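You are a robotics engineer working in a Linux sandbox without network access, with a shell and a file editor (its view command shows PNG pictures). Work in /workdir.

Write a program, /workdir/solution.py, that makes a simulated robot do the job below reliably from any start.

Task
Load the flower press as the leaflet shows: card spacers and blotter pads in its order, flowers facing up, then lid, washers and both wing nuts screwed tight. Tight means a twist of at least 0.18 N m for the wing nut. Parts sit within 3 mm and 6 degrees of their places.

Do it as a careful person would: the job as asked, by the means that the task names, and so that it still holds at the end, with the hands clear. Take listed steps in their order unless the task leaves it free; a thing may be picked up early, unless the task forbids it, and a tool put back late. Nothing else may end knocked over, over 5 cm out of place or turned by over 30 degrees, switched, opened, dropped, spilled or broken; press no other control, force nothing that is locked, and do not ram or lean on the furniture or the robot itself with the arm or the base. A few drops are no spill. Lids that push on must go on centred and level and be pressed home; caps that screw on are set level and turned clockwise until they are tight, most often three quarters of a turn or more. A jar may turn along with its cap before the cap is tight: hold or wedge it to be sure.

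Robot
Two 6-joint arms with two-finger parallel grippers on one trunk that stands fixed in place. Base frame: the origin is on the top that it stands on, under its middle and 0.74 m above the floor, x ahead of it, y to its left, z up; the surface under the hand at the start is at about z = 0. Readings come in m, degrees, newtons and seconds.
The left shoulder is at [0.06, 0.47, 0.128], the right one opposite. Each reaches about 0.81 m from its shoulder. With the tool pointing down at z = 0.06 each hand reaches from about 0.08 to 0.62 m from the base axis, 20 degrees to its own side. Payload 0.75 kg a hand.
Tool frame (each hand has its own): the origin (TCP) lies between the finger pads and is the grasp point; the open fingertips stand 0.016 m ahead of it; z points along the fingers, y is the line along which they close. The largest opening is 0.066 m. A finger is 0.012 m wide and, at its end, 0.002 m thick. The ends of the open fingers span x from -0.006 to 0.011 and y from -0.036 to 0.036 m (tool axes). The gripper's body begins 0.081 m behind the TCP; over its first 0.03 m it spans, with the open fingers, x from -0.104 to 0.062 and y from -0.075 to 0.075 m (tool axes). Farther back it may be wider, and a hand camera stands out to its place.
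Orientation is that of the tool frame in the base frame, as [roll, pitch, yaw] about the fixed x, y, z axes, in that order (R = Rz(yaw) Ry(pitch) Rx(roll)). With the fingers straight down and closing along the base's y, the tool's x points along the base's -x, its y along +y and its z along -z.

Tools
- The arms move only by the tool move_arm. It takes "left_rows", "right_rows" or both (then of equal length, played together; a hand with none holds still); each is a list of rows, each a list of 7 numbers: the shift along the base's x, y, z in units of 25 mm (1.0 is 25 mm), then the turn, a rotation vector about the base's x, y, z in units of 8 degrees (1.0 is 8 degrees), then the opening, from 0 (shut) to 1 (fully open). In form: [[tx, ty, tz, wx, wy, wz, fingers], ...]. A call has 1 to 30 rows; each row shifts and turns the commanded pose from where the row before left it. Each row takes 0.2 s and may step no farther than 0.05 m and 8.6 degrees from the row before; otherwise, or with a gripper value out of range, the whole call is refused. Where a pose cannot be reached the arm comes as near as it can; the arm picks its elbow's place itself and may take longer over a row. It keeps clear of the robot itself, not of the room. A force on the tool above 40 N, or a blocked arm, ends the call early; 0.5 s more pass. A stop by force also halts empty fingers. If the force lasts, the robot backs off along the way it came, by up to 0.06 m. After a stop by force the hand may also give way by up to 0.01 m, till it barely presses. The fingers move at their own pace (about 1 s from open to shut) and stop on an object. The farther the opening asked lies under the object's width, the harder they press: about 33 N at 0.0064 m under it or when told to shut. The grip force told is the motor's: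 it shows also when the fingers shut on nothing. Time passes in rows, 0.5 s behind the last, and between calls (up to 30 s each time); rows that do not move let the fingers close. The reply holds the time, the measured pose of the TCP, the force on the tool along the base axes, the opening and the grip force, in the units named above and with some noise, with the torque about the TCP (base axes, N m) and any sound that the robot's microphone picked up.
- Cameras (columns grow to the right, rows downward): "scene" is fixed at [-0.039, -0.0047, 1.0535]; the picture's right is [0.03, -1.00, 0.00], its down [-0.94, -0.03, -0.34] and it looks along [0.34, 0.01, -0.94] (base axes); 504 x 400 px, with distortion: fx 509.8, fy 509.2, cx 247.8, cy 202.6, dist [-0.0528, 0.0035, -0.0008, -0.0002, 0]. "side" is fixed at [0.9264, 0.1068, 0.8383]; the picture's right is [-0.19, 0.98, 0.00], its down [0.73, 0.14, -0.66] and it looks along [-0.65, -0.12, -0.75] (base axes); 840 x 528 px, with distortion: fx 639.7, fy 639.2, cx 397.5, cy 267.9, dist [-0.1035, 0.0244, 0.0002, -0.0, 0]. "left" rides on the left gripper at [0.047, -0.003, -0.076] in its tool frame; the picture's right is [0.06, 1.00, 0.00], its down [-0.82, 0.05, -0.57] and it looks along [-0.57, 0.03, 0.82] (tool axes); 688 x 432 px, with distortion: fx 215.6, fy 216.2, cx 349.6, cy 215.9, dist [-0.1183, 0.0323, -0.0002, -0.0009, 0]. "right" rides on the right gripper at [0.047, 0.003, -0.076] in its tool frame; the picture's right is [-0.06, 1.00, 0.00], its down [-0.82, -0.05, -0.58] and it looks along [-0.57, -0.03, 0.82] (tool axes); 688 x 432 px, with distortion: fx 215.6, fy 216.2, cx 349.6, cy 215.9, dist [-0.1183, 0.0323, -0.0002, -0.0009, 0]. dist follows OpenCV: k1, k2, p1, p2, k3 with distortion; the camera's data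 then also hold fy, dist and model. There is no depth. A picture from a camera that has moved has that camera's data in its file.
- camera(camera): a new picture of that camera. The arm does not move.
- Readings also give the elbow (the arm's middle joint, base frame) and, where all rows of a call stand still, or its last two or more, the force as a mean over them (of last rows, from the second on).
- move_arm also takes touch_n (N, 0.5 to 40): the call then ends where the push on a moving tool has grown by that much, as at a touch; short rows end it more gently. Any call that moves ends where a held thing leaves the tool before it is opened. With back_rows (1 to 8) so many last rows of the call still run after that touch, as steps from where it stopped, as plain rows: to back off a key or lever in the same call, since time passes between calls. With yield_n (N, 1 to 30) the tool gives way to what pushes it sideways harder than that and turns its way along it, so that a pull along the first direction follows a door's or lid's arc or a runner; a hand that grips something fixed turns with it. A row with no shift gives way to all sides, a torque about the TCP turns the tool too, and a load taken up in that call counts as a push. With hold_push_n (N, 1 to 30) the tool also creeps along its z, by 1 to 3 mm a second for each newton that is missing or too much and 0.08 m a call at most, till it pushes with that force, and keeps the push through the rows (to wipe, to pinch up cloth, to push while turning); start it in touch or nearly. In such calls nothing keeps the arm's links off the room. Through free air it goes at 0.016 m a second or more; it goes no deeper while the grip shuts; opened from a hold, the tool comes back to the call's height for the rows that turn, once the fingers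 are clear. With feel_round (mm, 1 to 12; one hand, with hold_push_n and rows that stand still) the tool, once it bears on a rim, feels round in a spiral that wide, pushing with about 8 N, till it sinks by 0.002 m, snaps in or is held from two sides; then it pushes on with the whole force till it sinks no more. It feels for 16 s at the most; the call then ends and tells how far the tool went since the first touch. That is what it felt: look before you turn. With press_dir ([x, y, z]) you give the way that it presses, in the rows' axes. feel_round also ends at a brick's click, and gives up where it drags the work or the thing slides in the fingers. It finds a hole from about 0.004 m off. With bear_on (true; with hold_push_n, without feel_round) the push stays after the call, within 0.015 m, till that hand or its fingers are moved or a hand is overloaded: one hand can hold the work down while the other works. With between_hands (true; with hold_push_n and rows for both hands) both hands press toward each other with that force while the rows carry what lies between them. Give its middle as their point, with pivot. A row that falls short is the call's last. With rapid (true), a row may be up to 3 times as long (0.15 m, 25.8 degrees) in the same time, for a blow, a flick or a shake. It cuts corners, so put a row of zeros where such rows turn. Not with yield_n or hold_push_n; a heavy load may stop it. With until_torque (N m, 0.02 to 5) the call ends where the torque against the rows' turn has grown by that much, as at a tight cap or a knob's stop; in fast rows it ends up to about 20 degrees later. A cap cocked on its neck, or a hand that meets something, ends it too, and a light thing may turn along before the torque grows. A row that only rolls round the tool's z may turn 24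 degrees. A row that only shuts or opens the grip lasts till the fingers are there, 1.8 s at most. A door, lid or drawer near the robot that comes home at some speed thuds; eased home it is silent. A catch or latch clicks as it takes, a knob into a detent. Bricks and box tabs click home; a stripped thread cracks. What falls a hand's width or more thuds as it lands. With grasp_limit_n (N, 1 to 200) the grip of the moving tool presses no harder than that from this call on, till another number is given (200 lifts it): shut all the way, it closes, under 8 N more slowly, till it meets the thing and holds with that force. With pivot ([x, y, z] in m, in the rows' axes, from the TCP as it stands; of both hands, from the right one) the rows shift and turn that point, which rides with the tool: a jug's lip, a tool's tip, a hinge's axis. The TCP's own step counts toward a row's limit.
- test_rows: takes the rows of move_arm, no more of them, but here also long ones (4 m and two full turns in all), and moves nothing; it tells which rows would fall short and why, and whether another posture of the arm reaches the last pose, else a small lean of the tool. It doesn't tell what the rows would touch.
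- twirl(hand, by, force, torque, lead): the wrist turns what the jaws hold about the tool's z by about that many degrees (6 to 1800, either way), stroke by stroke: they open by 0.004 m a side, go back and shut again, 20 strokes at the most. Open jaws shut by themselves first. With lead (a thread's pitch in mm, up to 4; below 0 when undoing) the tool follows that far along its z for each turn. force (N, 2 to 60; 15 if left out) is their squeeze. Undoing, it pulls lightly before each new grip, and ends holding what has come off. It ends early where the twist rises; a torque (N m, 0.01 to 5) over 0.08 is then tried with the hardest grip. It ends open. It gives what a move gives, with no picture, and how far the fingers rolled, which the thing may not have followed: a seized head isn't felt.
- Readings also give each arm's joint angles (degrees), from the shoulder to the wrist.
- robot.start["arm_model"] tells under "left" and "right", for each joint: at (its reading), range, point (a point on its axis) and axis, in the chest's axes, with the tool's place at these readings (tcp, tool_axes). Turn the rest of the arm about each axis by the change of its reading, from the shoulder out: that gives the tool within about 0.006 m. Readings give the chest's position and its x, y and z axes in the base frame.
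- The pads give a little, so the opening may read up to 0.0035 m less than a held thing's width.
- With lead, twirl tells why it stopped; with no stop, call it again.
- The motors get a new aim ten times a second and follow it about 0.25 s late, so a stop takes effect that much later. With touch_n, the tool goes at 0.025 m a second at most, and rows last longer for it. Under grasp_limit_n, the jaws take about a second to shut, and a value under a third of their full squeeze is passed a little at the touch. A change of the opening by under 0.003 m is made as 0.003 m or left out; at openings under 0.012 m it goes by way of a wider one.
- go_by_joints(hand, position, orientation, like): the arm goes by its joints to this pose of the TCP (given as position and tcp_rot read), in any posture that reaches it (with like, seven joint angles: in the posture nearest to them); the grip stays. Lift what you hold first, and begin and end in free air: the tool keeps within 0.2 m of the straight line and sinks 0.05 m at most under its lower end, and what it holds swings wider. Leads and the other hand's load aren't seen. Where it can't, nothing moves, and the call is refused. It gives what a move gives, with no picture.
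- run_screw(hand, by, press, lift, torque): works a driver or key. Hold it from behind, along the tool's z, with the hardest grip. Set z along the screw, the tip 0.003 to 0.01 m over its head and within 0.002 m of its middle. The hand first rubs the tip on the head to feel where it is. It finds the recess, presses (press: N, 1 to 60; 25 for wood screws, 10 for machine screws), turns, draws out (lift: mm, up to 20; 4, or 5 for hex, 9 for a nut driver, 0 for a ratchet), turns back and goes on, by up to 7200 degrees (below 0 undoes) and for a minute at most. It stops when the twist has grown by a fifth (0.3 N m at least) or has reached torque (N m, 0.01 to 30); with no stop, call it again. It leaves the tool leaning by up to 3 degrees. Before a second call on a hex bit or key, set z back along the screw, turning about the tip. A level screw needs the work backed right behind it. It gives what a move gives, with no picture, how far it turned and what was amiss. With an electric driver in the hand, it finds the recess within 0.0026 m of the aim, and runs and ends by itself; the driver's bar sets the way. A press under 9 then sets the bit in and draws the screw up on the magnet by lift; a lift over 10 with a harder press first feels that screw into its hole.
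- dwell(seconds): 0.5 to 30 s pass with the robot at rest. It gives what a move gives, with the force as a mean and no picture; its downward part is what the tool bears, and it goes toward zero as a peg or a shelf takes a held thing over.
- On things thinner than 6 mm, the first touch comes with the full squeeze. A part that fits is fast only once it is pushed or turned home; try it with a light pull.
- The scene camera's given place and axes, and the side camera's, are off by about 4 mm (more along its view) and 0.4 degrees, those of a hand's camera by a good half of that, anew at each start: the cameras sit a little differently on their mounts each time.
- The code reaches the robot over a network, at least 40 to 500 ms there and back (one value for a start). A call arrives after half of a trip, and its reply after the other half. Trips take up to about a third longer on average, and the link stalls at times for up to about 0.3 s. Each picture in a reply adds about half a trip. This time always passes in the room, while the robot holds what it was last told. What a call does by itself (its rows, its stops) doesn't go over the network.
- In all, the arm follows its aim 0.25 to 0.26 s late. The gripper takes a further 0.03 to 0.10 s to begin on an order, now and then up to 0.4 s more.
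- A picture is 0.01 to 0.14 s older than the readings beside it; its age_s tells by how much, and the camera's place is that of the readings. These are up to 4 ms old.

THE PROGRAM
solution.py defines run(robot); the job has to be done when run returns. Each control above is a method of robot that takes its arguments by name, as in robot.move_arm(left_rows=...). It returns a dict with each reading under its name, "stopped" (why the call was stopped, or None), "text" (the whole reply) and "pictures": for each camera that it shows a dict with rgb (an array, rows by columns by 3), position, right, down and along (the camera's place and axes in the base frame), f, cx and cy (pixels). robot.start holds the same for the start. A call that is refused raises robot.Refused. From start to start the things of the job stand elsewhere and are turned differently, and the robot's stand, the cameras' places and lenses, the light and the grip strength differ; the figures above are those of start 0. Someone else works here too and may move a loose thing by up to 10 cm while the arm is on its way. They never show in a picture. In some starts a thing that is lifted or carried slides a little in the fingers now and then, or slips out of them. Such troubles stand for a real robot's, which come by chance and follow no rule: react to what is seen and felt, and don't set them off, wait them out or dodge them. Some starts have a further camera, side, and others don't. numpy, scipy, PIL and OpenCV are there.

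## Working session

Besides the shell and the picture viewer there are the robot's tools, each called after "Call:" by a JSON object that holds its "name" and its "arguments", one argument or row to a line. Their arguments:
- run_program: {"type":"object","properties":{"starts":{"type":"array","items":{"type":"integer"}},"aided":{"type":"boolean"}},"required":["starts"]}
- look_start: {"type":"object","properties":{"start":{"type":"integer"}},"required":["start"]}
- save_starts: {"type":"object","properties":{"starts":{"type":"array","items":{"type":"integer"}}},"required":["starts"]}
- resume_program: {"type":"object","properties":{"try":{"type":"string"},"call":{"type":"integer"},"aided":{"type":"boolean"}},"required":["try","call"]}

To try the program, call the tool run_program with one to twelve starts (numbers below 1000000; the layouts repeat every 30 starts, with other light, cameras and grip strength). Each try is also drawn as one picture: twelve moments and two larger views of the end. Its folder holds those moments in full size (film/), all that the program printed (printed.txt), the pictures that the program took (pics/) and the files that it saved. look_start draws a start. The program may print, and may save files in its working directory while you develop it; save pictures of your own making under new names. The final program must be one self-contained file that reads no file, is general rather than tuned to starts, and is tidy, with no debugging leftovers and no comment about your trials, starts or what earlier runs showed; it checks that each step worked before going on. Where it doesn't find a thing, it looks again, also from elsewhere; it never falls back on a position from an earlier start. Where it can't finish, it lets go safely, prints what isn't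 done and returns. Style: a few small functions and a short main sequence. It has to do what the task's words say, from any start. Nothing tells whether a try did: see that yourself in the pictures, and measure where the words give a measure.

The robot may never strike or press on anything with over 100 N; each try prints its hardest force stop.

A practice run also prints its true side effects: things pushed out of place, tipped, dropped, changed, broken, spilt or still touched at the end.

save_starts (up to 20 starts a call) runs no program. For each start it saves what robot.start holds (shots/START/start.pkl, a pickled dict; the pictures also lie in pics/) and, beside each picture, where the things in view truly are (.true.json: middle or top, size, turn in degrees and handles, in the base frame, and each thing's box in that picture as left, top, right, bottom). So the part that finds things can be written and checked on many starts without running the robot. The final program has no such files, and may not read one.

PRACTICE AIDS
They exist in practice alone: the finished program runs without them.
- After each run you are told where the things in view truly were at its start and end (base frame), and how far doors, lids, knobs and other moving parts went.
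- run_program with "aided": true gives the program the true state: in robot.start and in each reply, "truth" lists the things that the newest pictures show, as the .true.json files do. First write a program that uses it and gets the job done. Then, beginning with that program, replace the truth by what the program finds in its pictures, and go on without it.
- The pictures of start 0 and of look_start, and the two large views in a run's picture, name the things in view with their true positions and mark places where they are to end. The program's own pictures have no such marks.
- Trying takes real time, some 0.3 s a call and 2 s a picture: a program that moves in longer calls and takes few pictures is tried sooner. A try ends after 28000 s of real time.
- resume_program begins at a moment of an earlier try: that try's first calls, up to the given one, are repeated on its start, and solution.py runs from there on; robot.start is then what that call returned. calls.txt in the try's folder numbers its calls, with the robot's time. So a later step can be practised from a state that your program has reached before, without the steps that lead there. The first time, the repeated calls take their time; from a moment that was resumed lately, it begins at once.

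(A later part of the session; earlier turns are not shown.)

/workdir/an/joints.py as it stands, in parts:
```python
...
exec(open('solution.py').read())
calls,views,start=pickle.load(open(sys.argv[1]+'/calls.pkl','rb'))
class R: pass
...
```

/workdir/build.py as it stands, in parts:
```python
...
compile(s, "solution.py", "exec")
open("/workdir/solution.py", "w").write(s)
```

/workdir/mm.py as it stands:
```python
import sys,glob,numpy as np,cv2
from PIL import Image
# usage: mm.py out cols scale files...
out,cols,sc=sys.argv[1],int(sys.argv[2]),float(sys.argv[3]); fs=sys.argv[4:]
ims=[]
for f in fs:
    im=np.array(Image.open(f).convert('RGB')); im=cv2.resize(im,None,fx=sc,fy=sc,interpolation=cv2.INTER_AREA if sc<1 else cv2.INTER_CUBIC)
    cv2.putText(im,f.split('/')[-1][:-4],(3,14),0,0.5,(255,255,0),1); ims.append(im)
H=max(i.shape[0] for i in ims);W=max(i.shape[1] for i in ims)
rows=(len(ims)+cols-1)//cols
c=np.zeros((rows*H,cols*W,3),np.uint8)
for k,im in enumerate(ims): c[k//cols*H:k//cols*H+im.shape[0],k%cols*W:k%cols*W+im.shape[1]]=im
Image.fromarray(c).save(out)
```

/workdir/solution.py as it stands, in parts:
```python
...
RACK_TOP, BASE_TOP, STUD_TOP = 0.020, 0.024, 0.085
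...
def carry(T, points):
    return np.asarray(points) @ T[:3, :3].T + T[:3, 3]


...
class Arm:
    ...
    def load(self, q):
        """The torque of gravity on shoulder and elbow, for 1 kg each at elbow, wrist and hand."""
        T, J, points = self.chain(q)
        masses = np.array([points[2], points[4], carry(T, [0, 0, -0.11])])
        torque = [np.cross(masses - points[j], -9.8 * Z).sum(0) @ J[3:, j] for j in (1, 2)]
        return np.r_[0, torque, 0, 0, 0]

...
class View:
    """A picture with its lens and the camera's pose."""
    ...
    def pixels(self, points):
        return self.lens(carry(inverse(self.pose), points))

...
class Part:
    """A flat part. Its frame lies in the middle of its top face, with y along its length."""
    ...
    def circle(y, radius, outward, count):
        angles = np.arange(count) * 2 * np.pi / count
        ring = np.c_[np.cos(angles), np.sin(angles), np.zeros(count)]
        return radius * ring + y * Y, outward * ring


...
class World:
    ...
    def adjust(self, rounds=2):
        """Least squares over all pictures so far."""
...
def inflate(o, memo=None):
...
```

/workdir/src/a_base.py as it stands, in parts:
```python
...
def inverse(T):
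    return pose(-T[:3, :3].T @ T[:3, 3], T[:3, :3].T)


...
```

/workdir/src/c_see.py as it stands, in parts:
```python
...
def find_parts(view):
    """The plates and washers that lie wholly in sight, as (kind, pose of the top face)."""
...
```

Call:
{"name": "run_program", "arguments": {
  "starts": [0,2,5],
  "aided": true
}}

```text
start 0: the program ran to its end; ended at 240 s after 179 calls; force stops 0; side effects: fp blue is still touched; picture: runs/010_start0/film.png
truly, at the start (base frame, m): card spacer middle [0.342, 0.285, 0.022], turned -90.0 degrees; blotter pad middle [0.419, -0.295, 0.022], turned -90.0 degrees; card spacer middle [0.265, -0.295, 0.022], turned -90.0 degrees; blotter pad middle [0.265, 0.285, 0.022], turned -90.0 degrees; card spacer middle [0.496, 0.285, 0.022], turned -90.0 degrees; blotter pad middle [0.42, -0.005, 0.022], turned -90.0 degrees; card spacer middle [0.342, -0.295, 0.022], turned -90.0 degrees; blotter pad middle [0.419, 0.285, 0.022], turned -90.0 degrees; card spacer middle [0.496, -0.295, 0.022], turned -90.0 degrees; press lid middle [0.498, -0.005, 0.025], turned -90.0 degrees; nylon washer middle [0.41, 0.142, 0.022], turned -90.0 degrees; nylon washer middle [0.41, -0.152, 0.022], turned -90.0 degrees; wing nut middle [0.205, 0.136, 0.006], turned 159.0 degrees; wing nut middle [0.212, 0.001, 0.005], turned -90.0 degrees; press base middle [0.33, -0.005, 0.049], turned -90.0 degrees; flower press board middle [0.38, -0.005, 0.01], turned -90.0 degrees
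truly, at the end (base frame, m): card spacer middle [0.342, 0.285, 0.022], turned -90.0 degrees; blotter pad middle [0.329, -0.003, 0.032], turned -90.0 degrees; card spacer middle [0.265, -0.295, 0.022], turned -90.0 degrees; blotter pad middle [0.331, -0.023, 0.084], turned -90.0 degrees; card spacer middle [0.496, 0.285, 0.022], turned -90.0 degrees; blotter pad middle [0.42, -0.005, 0.022], turned -90.0 degrees; card spacer middle [0.329, -0.005, 0.036], turned -90.0 degrees; blotter pad middle [0.419, 0.285, 0.022], turned -90.0 degrees; card spacer middle [0.329, -0.003, 0.028], turned -90.0 degrees; press lid middle [0.498, -0.005, 0.025], turned -90.0 degrees; nylon washer middle [0.41, 0.142, 0.022], turned -90.0 degrees; nylon washer middle [0.41, -0.152, 0.022], turned -90.0 degrees; wing nut middle [0.205, 0.136, 0.006], turned 159.0 degrees; wing nut middle [0.212, 0.001, 0.005], turned -90.0 degrees; press base middle [0.33, -0.004, 0.049], turned -90.0 degrees; flower press board middle [0.38, -0.005, 0.01], turned -90.0 degrees
]
[83 126] entered [ -0.78  -1.2   -3.05 -18.58   1.33   6.13]
[86 129] held [  -4.08    0.      7.21 2038.97 2037.74  345.72] 1
[89 132] aligned True [-0.11  0.02  0.58 -0.53 -2.32  6.92]
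[92 135] entered [-0.97 -0.93 -1.42 -0.38 -6.76 -0.24]
[93 137] down None [-1.6  -0.71 -5.1  -1.3   3.79  2.77] [ 0.3 -1.   3.7]
[97 142] placed pink True [-0.65  1.82  0.13 -1.01 -0.25  5.4 ]
[106 154] gripped card 0.0475 10.1 [-0.31  0.72  1.95  1.67  0.99 -0.33]
[110 160] held [  -2.61    0.12    6.93 2032.16 2025.76  364.03] 0.9643
[112 163] aligned True [-0.4   0.02 -0.54 -2.62  2.77 -3.39]
[115 165] entered [-0.41 -0.11 -0.61 -4.39 -7.51  1.25]
[116 168] down None [-0.85 -0.02 -5.72 -5.2  -1.58  4.5 ] [-0.8 -0.7  4.6]
[120 172] placed card True [-1.31  0.28  0.36 -1.19 -0.91 -4.67]
[130 188] gripped blue 0.0475 9.7 [1.05 0.36 1.21 1.11 0.97 0.93]
[134 194] held [   -3.64     0.39     6.92 -2033.09  2026.37  -363.46] 1
[136 197] aligned True [ 0.02 -0.08  0.74 -0.23  1.55 -2.38]
[139 200] entered [-0.1   0.19 -2.34 78.64  3.97 -1.88]
[142 202] held [   -4.34     0.36     8.22 -2141.86  2125.05  -174.73] 0.9818
[151 212] aligned False [-0.72  0.78 -2.16  0.92  2.43 -3.64]
[154 215] entered [  0.61   0.44   1.   149.67  10.2    0.17]
[157 218] held [   -4.54     0.47     8.63 -2220.29  2202.84    -4.46] 0.963
[160 222] aligned True [ 0.33 -0.31  1.62 -5.99  1.65  1.1 ]
[163 224] entered [ 0.08  1.46 -3.01 81.62  3.82  3.43]
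[167 228] held [   -4.79     0.41     9.42  2204.11 -2186.25   -79.06] 1
[176 238] aligned False [ 0.22 -0.61  3.57 -1.45 -2.14  5.32]
[179 240] entered [ 0.08 -0.24 -3.48 71.48  7.2  -1.44]
Traceback (most recent call last):
  File "solution.py", line 955, in run
    main(robot)
    ~~~~^^^^^^^
  File "solution.py", line 976, in main
    stack_plate(world, kind)
    ~~~~~~~~~~~^^^^^^^^^^^^^
  File "solution.py", line 865, in stack_plate
    if not thread(world, arm, place, 0.0007):
           ~~~~~~^^^^^^^^^^^^^^^^^^^^^^^^^^^
  File "solution.py", line 843, in thread
    arm.go(above(STUD_TOP + 0.015) @ inverse(held.frame()), speed=0.05)
    ~~~~~~^^^^^^^^^^^^^^^^^^^^^^^^^^^^^^^^^^^^^^^^^^^^^^^^^^^^^^^^^^^^^
  File "solution.py", line 270, in go
    return self.follow(self.route(goals, speed), rest, learn, **options)
                       ~~~~~~~~~~^^^^^^^^^^^^^^
  File "solution.py", line 253, in route
    raise Failed(f"the {self.name} hand cannot reach {goal[:3, 3].round(3)}")
<run_path>.Failed: the left hand cannot reach [ 0.33 -0.02  0.11]

start 2: the program ran to its end; ended at 461 s after 278 calls; force stops 0; side effects: none; picture: runs/010_start2/film.png
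truly, at the start (base frame, m): card spacer middle [0.342, 0.235, 0.022], turned -90.0 degrees; blotter pad middle [0.419, -0.345, 0.022], turned -90.0 degrees; card spacer middle [0.265, -0.345, 0.022], turned -90.0 degrees; blotter pad middle [0.265, 0.235, 0.022], turned -90.0 degrees; card spacer middle [0.496, 0.235, 0.022], turned -90.0 degrees; blotter pad middle [0.42, -0.055, 0.022], turned -90.0 degrees; card spacer middle [0.342, -0.345, 0.022], turned -90.0 degrees; blotter pad middle [0.419, 0.235, 0.022], turned -90.0 degrees; card spacer middle [0.496, -0.345, 0.022], turned -90.0 degrees; press lid middle [0.498, -0.055, 0.025], turned -90.0 degrees; nylon washer middle [0.41, 0.092, 0.022], turned -90.0 degrees; nylon washer middle [0.41, -0.202, 0.022], turned -90.0 degrees; wing nut middle [0.285, -0.086, 0.017], turned 96.0 degrees; wing nut middle [0.206, -0.405, 0.006], turned -121.0 degrees; press base middle [0.33, -0.055, 0.049], turned -90.0 degrees; flower press board middle [0.38, -0.055, 0.01], turned -90.0 degrees
truly, at the end (base frame, m): card spacer middle [0.331, -0.057, 0.051], turned -90.0 degrees; blotter pad middle [0.33, -0.056, 0.032], turned -90.0 degrees; card spacer middle [0.33, -0.056, 0.036], turned -90.0 degrees; blotter pad middle [0.331, -0.057, 0.04], turned -90.0 degrees; card spacer middle [0.331, -0.057, 0.044], turned -90.0 degrees; blotter pad middle [0.331, -0.057, 0.047], turned -90.0 degrees; card spacer middle [0.33, -0.055, 0.028], turned -90.0 degrees; blotter pad middle [0.331, -0.055, 0.055], turned -90.0 degrees; card spacer middle [0.496, -0.345, 0.022], turned -90.0 degrees; press lid middle [0.498, -0.055, 0.025], turned -90.0 degrees; nylon washer middle [0.41, 0.092, 0.022], turned -90.0 degrees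; nylon washer middle [0.41, -0.202, 0.022], turned -90.0 degrees; wing nut middle [0.285, -0.086, 0.017], turned 96.0 degrees; wing nut middle [0.205, -0.406, 0.006], turned -121.0 degrees; flower press board middle [0.38, -0.055, 0.01], turned -90.0 degrees; press base middle [0.33, -0.056, 0.049], turned -90.0 degrees
[142 244] placed blue True [-1.22 -1.05  0.45 -0.01 -0.69 -4.77]
[152 261] gripped card 0.0474 10 [-0.2  -1.06  0.43  0.9  -4.45 -2.25]
[156 268] held [   -3.25     0.36     7.25 -2032.99  2026.33  -352.5 ] 0.9492
[162 276] aligned True [ 0.34 -0.01 -0.41 -0.38 -1.28  1.13]
[165 279] entered [ 0.16  0.06 -0.03  9.44 -3.08  0.97]
[166 282] down None [-1.3   0.51 -6.28 12.62  6.35 -3.39] [0.4 0.8 3.5]
[170 288] placed card True [-0.37 -0.1   0.23 -4.9   0.19  1.54]
[180 309] gripped yellow 0.0474 9.9 [ 0.01  0.94  2.77  4.49  1.06 -0.56]
[184 314] held [  -2.13    0.12    5.92 2033.76 2037.54  352.81] 1
[187 319] aligned True [-0.01  0.3   0.31  3.62 -0.61 -3.  ]
[190 322] entered [ -1.42  -0.19  -1.48 -62.95   7.82   3.03]
[193 326] held [  -2.32    0.09    6.05 2072.69 2070.02  289.27] 1
[198 333] aligned True [ 0.08 -0.63 -0.83  0.92 -1.41  1.04]
[201 336] entered [-1.59 -2.73 -6.19  2.86  6.3  -1.39]
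[204 340] held [  -2.15    0.06    5.59 2063.35 2058.36  299.08] 1
[207 344] aligned True [ 0.25  0.07  1.1   1.01  0.07 -2.65]
[211 349] entered [-1.51 -0.4  -1.28  9.39 -7.62  2.15]
[212 352] down None [-1.14 -1.4  -6.78 -9.05  4.53 -0.17] [-1.1 -3.3  8.6]
[216 358] placed yellow True [-0.83 -0.12  0.37 -0.77 -0.46  1.25]
[226 377] gripped card 0.0474 10 [ 1.17  0.16  2.65  0.63 -0.59  1.85]
[230 384] held [   -3.48     0.34     5.16 -2036.    2034.37  -362.59] 0.9828
[237 394] aligned True [ 0.01 -0.57  0.74 -3.12  2.22  2.12]
[240 396] entered [ 0.81 -0.96  2.28 -1.85 -4.59 -0.9 ]
[241 399] down None [-0.66  1.69 -7.45 10.79 -2.48 -3.09] [-0.7  1.9  7.9]
[246 406] placed card True [ 0.69 -1.6   0.5   1.8  -0.38 -0.46]
[256 423] gripped green 0.0474 9.7 [-0.4   0.87 -0.42  3.05  4.2  -4.14]
[260 430] held [   -4.92     0.3      7.73 -2036.28  2034.52  -369.34] 0.9844
[263 435] aligned True [-0.16 -0.36  1.27 -5.64  0.46  1.28]
[266 438] entered [-0.77  1.06 -1.81 -4.87 -0.47 -1.84]
[267 441] down None [-0.55  0.63 -4.92 -2.97 -0.91 -5.36] [0.1 0.4 2.7]
[271 446] placed green True [ 0.66 -0.55  0.37  0.17  0.12  1.71]
[278 460] 4 wa[-2.3  1.1] wa[-2.2  1.4] li[-2.1  1.4] gr[-1.4  0.8]
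Traceback (most recent call last):
  File "solution.py", line 955, in run
    main(robot)
    ~~~~^^^^^^^
  File "solution.py", line 976, in main
    stack_plate(world, kind)
    ~~~~~~~~~~~^^^^^^^^^^^^^
  File "solution.py", line 856, in stack_plate
    part = min(world.loose(kind), key=lambda p: -p.pose[1, 3] * world.last_side)
ValueError: min() iterable argument is empty

start 5: the program ran to its end; ended at 105 s after 58 calls; force stops 0; side effects: none; picture: runs/010_start5/film.png
truly, at the start (base frame, m): card spacer middle [0.342, 0.235, 0.022], turned -90.0 degrees; blotter pad middle [0.419, -0.345, 0.022], turned -90.0 degrees; card spacer middle [0.265, -0.345, 0.022], turned -90.0 degrees; blotter pad middle [0.265, 0.235, 0.022], turned -90.0 degrees; card spacer middle [0.496, 0.235, 0.022], turned -90.0 degrees; blotter pad middle [0.42, -0.055, 0.022], turned -90.0 degrees; card spacer middle [0.342, -0.345, 0.022], turned -90.0 degrees; blotter pad middle [0.419, 0.235, 0.022], turned -90.0 degrees; card spacer middle [0.496, -0.345, 0.022], turned -90.0 degrees; press lid middle [0.498, -0.055, 0.025], turned -90.0 degrees; nylon washer middle [0.41, 0.092, 0.022], turned -90.0 degrees; nylon washer middle [0.41, -0.202, 0.022], turned -90.0 degrees; wing nut middle [0.259, -0.044, 0.017], turned 111.0 degrees; wing nut middle [0.213, -0.213, 0.008], turned 14.0 degrees; press base middle [0.33, -0.055, 0.049], turned -90.0 degrees; flower press board middle [0.38, -0.055, 0.01], turned -90.0 degrees
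truly, at the end (base frame, m): card spacer middle [0.342, 0.235, 0.022], turned -90.0 degrees; blotter pad middle [0.419, -0.345, 0.022], turned -90.0 degrees; card spacer middle [0.364, -0.054, 0.024], turned -91.0 degrees; blotter pad middle [0.265, 0.235, 0.022], turned -90.0 degrees; card spacer middle [0.496, 0.235, 0.022], turned -90.0 degrees; blotter pad middle [0.42, -0.055, 0.022], turned -90.0 degrees; card spacer middle [0.342, -0.345, 0.022], turned -90.0 degrees; blotter pad middle [0.419, 0.235, 0.022], turned -90.0 degrees; card spacer middle [0.496, -0.345, 0.022], turned -90.0 degrees; press lid middle [0.498, -0.055, 0.025], turned -90.0 degrees; nylon washer middle [0.41, 0.092, 0.022], turned -90.0 degrees; nylon washer middle [0.41, -0.202, 0.022], turned -90.0 degrees; wing nut middle [0.259, -0.044, 0.017], turned 111.0 degrees; wing nut middle [0.213, -0.213, 0.008], turned 14.0 degrees; press base middle [0.33, -0.055, 0.049], turned -90.0 degrees; flower press board middle [0.38, -0.055, 0.01], turned -90.0 degrees
[6 9] look left bl:1.00/2 gr:1.00/3 ba:0.90/5 ca:0.91/17 missed [] 0.6s
[9 14] look left bl:0.96/2 gr:1.00/2 wa:1.00/1 ca:0.98/0 ca:0.83/7 missed ['base'] 0.7s
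[12 23] look left ca:0.97/1 bl:1.00/1 gr:1.00/2 ca:1.00/4 missed [] 0.6s
[15 29] look left ba:0.96/6 wa:1.00/0 wa:1.00/2 ca:0.98/9 bl:1.00/0 gr:1.00/2 ca:0.90/1 missed [] 0.9s
[18 35] look left bl:1.00/4 gr:1.00/1 ba:1.00/0 wa:1.00/1 ca:0.97/1 ca:1.00/1 missed [] 0.9s
[22 44] look right wa:1.00/1 ca:0.98/1 ba:0.71/1 missed ['blue', 'card'] 0.8s
[25 49] look right ye:1.00/1 li:1.00/3 wa:1.00/0 ca:0.99/0 gr:0.93/2 ca:0.90/12 wa:0.77/1 ca:1.00/0 missed [] 0.8s
[29 59] look right wa:1.00/2 ca:0.98/1 ca:1.00/0 ye:1.00/0 li:1.00/0 missed [] 0.9s
[32 65] look right li:0.76/33 ba:0.94/1 wa:1.00/1 bl:1.00/1 gr:1.00/0 ca:1.00/1 ye:1.00/0 missed [] 1.1s
[35 71] look right ba:0.90/1 wa:1.00/1 wa:1.00/1 ca:0.95/1 ye:1.00/1 li:1.00/1 ca:0.97/0 missed [] 0.8s
[35 71] 11 bl[0.1 0.2] gr[0.1 0.4] ba[0.3 0.3] ca[0.4 0.5] wa[0.1 0.1] ca[-0.1  0.3] wa[0.4 0.7] ca[0.6 0.5] ye[0.3 0.5] li[0.3 0.7] ca[0.4 0.6]
[47 89] gripped card 0.0473 9.9 [-0.46 -0.26  0.58 -2.18  2.99 -0.55]
[51 96] held [  -5.06    0.2    10.58 2049.37 2054.58  336.37] 0.8947
[52 98] STOP move_arm stopped in row 2 (right hand): the held thing left the tool; the commanded pose is now the measured one
[55 102] aligned True [-0.24  0.19 -0.27 -0.34  1.57  1.24]
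Traceback (most recent call last):
  File "solution.py", line 955, in run
    main(robot)
    ~~~~^^^^^^^
  File "solution.py", line 976, in main
    stack_plate(world, kind)
    ~~~~~~~~~~~^^^^^^^^^^^^^
  File "solution.py", line 866, in stack_plate
    raise Failed("thread")
<run_path>.Failed: thread
```

```bash
cd /workdir; grep -n "held\|aligned\|entered\|placed" runs/010_start0/printed.txt | head -12; ls runs/010_start0/pics/*.png | xargs -n1 basename | tr '\n' ' '; cd runs/010_start0/pics; python3 /workdir/mm.py /workdir/v/a.png 2 0.8 $(ls *_right.png | tail -1) $(ls *_left.png | tail -8 | head -3)
```

```text
13:[49 84] held [  -1.52    0.06    5.94 2033.   2017.62  348.82] 0.9643
14:[53 89] aligned True [ 0.47 -0.06  0.97 -1.03 -3.08  0.14]
15:[56 91] entered [ 0.28 -0.78 -1.82 -6.92 -0.6   0.04]
17:[61 99] placed card True [ 0.04  1.22  0.2  -2.79  0.24  3.17]
19:[75 118] held [  -4.01    0.03    7.23 2032.57 2033.34  358.28] 1
20:[80 124] aligned True [-0.41  0.08 -0.26  0.17  1.51  2.23]
21:[83 126] entered [ -0.78  -1.2   -3.05 -18.58   1.33   6.13]
22:[86 129] held [  -4.08    0.      7.21 2038.97 2037.74  345.72] 1
23:[89 132] aligned True [-0.11  0.02  0.58 -0.53 -2.32  6.92]
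24:[92 135] entered [-0.97 -0.93 -1.42 -0.38 -6.76 -0.24]
26:[97 142] placed pink True [-0.65  1.82  0.13 -1.01 -0.25  5.4 ]
28:[110 160] held [  -2.61    0.12    6.93 2032.16 2025.76  364.03] 0.9643
000_left.png 000_right.png 000_scene.png 000_side.png 007_left.png 011_left.png 016_left.png 020_left.png 024_left.png 029_right.png 033_right.png 038_right.png 042_right.png 046_right.png 050_right.png 053_right.png 062_right.png 070_right.png 076_right.png 080_right.png 083_right.png 093_right.png 103_right.png 106_right.png 113_right.png 119_right.png 122_right.png 126_right.png 134_right.png 139_right.png 145_right.png 150_left.png 153_left.png 161_left.png 166_left.png 170_left.png 183_left.png 186_left.png 192_left.png 197_left.png 210_left.png 
```

View /workdir/v/a.png

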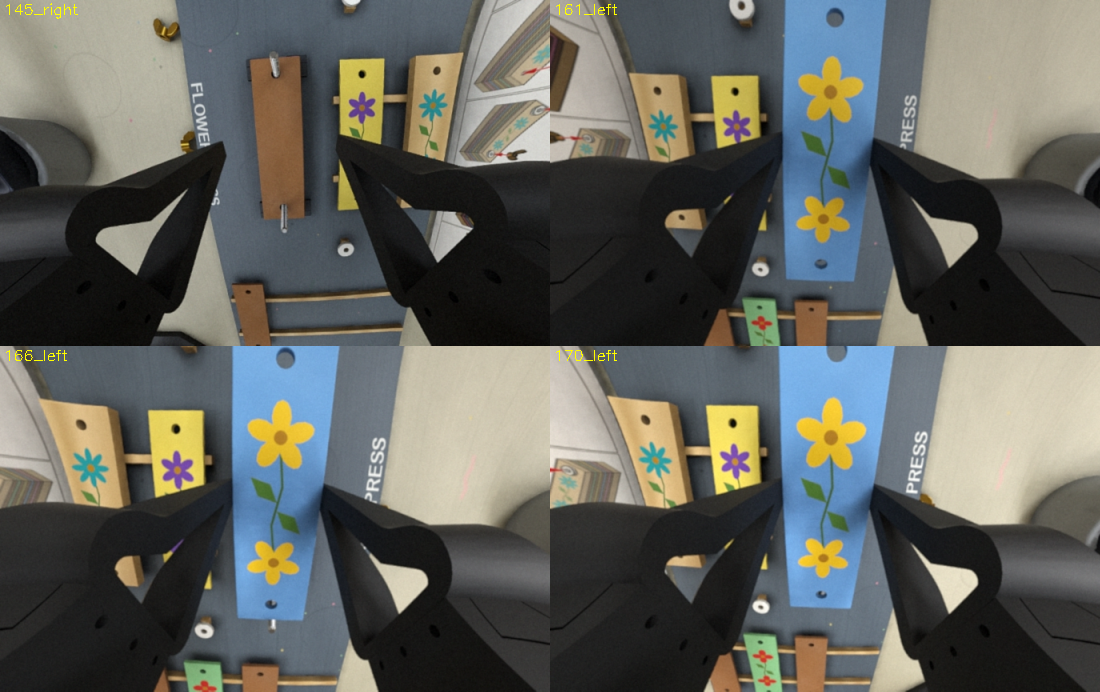

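```bash
cd /workdir; cat > an/load.py <<'E'
import pickle,sys,glob,json,zlib
from PIL import Image
exec(open('/workdir/solution.py').read())
def picture(f):
    d=json.load(open(f[:-4]+'.json')); d['rgb']=np.array(Image.open(f).convert('RGB')); return d
def load_state(f):
    w=inflate(pickle.loads(zlib.decompress(open(f,'rb').read()))); w.adjust(1); return w
def load_views(run,w):
    calls,views,start=pickle.load(open(run+'/calls.pkl','rb'))
    files=[f for f in sorted(glob.glob(run+'/pics/*.png')) if not f.split('/')[-1].startswith('000') and ('left' in f or 'right' in f)]
    files=files[-len(views):]
    for f,(n,name,q,P,b) in zip(files,views):
        a=[a for a in w.arms if a.name==name][0]; a.q=q
        v=View(picture(f),a); v.file=f; v.n=n
        yield v
def cut(v,c,half,scale,draw=()):
    M=np.array([[scale,0,(half-c[0])*scale],[0,scale,(half-c[1])*scale]],float)
    im=cv2.warpAffine(v.image.astype(np.uint8),M,(2*half*scale,)*2,flags=cv2.INTER_CUBIC)
    for pts,col in draw:
        for p in np.reshape(pts,(-1,2)): cv2.circle(im,tuple(np.round(M@np.r_[p,1]).astype(int).tolist()),1,col,-1)
    cv2.putText(im,v.file.split('/')[-1][:5] if hasattr(v,'file') else '',(2,10),0,.35,(255,255,0))
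    return im
def sheet(ims,cols,out):
    ims=ims+[np.zeros_like(ims[0])]*(-len(ims)%cols)
    Image.fromarray(np.vstack([np.hstack(ims[i:i+cols]) for i in range(0,len(ims),cols)])).save(out)
E
cat > an/studs.py <<'E'
exec(open('/workdir/an/load.py').read())
run=sys.argv[1]; w=load_state(sorted(glob.glob(run+'/state*'),key=lambda f:int(f.split('_')[-1][:-4]))[-1]); b=w.stack[0].pose
ims=[]
for v in load_views(run,w):
    if v.file.split('/')[-1][:3] in sys.argv[2:]:
        for y in(-.07,.07):
            top=carry(b,[0,y,STUD_TOP-BASE_TOP]); ring=top+Part.circle(0,.003,1,12)[0]
            ims.append(cut(v,v.pixels(top),22,5,[(v.pixels(ring),(255,0,0))]))
sheet(ims,6,'v/a.png')
E
python3 an/studs.py runs/010_start0 020 024 042 046 076 119 145 166 183
```

```text
(no output)
```

View /workdir/v/a.png

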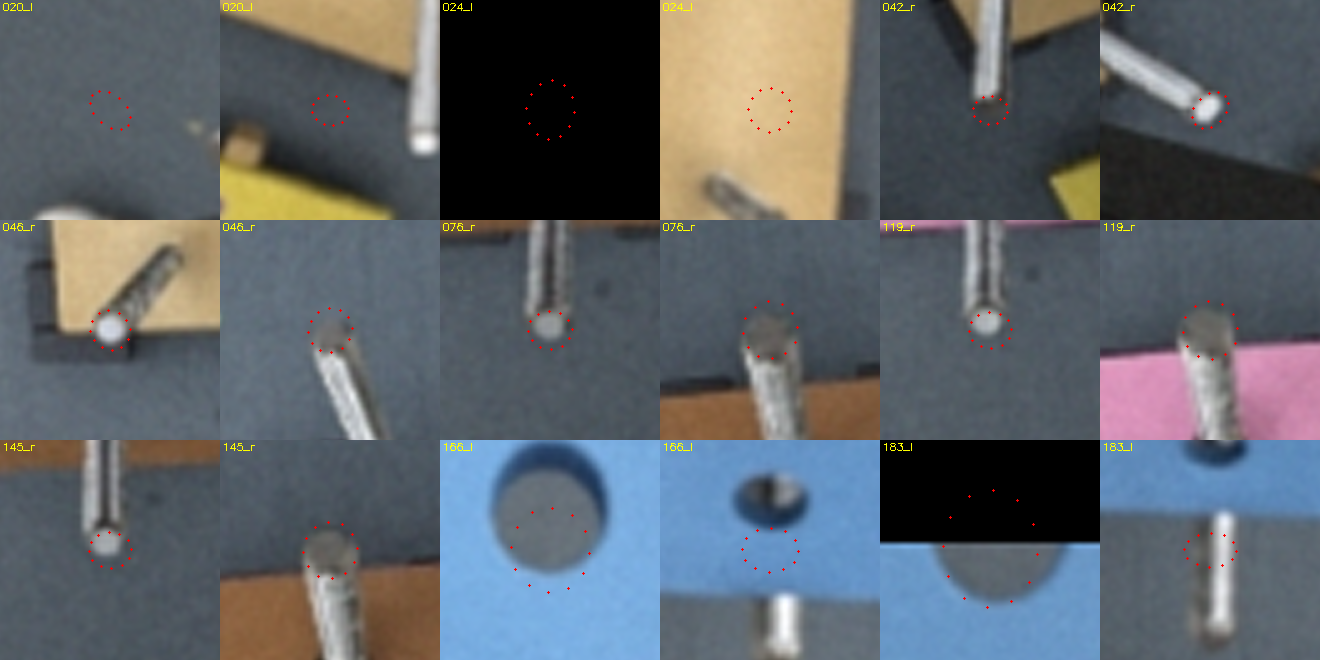

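```bash
cd /workdir; head -11 runs/010_start0/printed.txt; cat > an/over.py <<'E'
exec(open('/workdir/an/load.py').read())
run=sys.argv[1]; w=load_state(glob.glob(run+'/state_'+sys.argv[2]+'*')[0])
ims=[]
for v in load_views(run,w):
    if v.file.split('/')[-1][:3] in sys.argv[3:]:
        im=v.image.astype(np.uint8).copy()
        for p in w.present:
            P=carry(p.pose,p.points); P=P[carry(inverse(v.pose),P)[:,2]>.02]
            for x in v.pixels(P): cv2.circle(im,tuple(np.clip(x,-999,999).round().astype(int).tolist()),1,(255,0,0),-1)
        cv2.putText(im,v.file.split('/')[-1]+str(v.board),(2,15),0,.5,(255,255,0)); ims.append(im)
        print([k for k,_ in find_parts(v)])
sheet(ims,2,'v/a.png')
E
python3 an/over.py runs/010_start0 survey 007 011 016 020 024
```

```text
[6 8] look left bl:1.00/0 wa:1.00/0 missed [] 0.6s
[9 12] look left bl:1.00/1 wa:1.00/1 ca:0.97/1 missed [] 0.6s
[13 22] look left wa:1.00/4 ca:1.00/1 bl:1.00/1 missed [] 0.4s
[16 27] look left wa:1.00/0 bl:0.88/4 missed [] 0.6s
[19 32] look left bl:1.00/3 gr:1.00/1 li:0.76/1 ba:0.98/1 wa:1.00/1 ca:1.00/1 missed [] 0.9s
[23 40] look right wa:1.00/0 ca:0.85/7 ca:0.99/1 li:1.00/1 missed [] 0.9s
[26 45] look right ye:1.00/0 wa:1.00/0 ca:1.00/0 ca:1.00/1 li:1.00/1 ca:0.92/4 missed ['washer'] 0.9s
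[30 54] look right wa:1.00/3 ca:0.99/2 ca:1.00/1 ca:1.00/2 missed [] 0.8s
[33 60] look right wa:1.00/1 gr:0.93/1 li:0.90/2 ca:1.00/0 ye:1.00/0 missed ['washer', 'base'] 0.8s
[36 65] look right pi:1.00/0 ba:0.92/0 wa:1.00/3 ca:1.00/10 ca:0.79/59 li:1.00/1 ca:1.00/3 ye:1.00/2 missed [] 1.2s
[36 65] 12 bl[-3.4  8.3] wa[-2.5  8.8] ca[-3.3  8.6] gr[-3.2  9.7] li[-1.7 -8.9] wa[-2.3 -8.3] ca[-2.8 -9.1] ye[-1.7 -8.6] ca[-3.2 -8.1] pi[-3.1 -8.4] ba[-1.5 -8. ] ca[-6.9 -4.1]
['blue', 'washer']
['card', 'blue', 'yellow', 'washer']
['card', 'washer']
['washer']
['card', 'blue', 'green', 'lid', 'base', 'washer']
```

View /workdir/v/a.png

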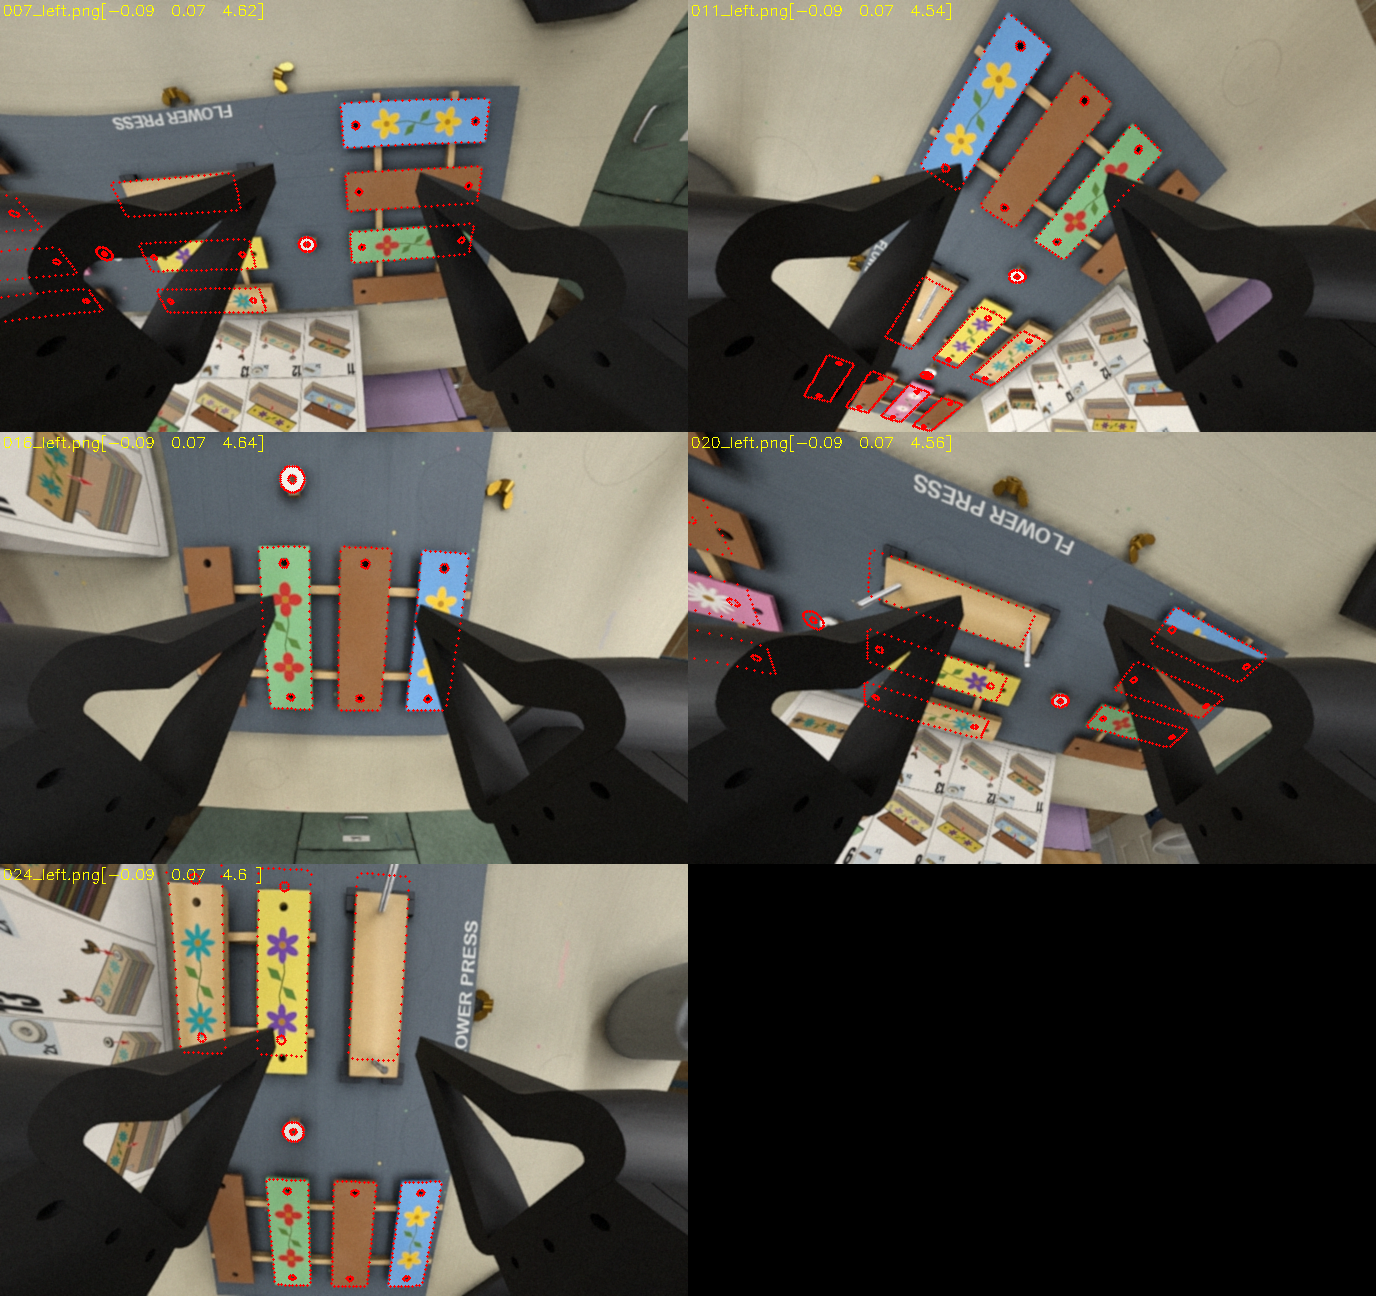

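```bash
cd /workdir; python3 mm.py v/a.png 2 0.9 $(ls runs/010_start2/pics/*_right.png | tail -1) $(ls runs/010_start5/pics/*_right.png | tail -2) $(ls runs/010_start5/film/* | tail -1); ls runs/010_start5/film/
```

```text
00_0s.png
01_7s.png
02_22s.png
03_28s.png
04_40s.png
05_48s.png
06_63s.png
07_70s.png
08_81s.png
09_88s.png
10_100s.png
11_105s.png
```

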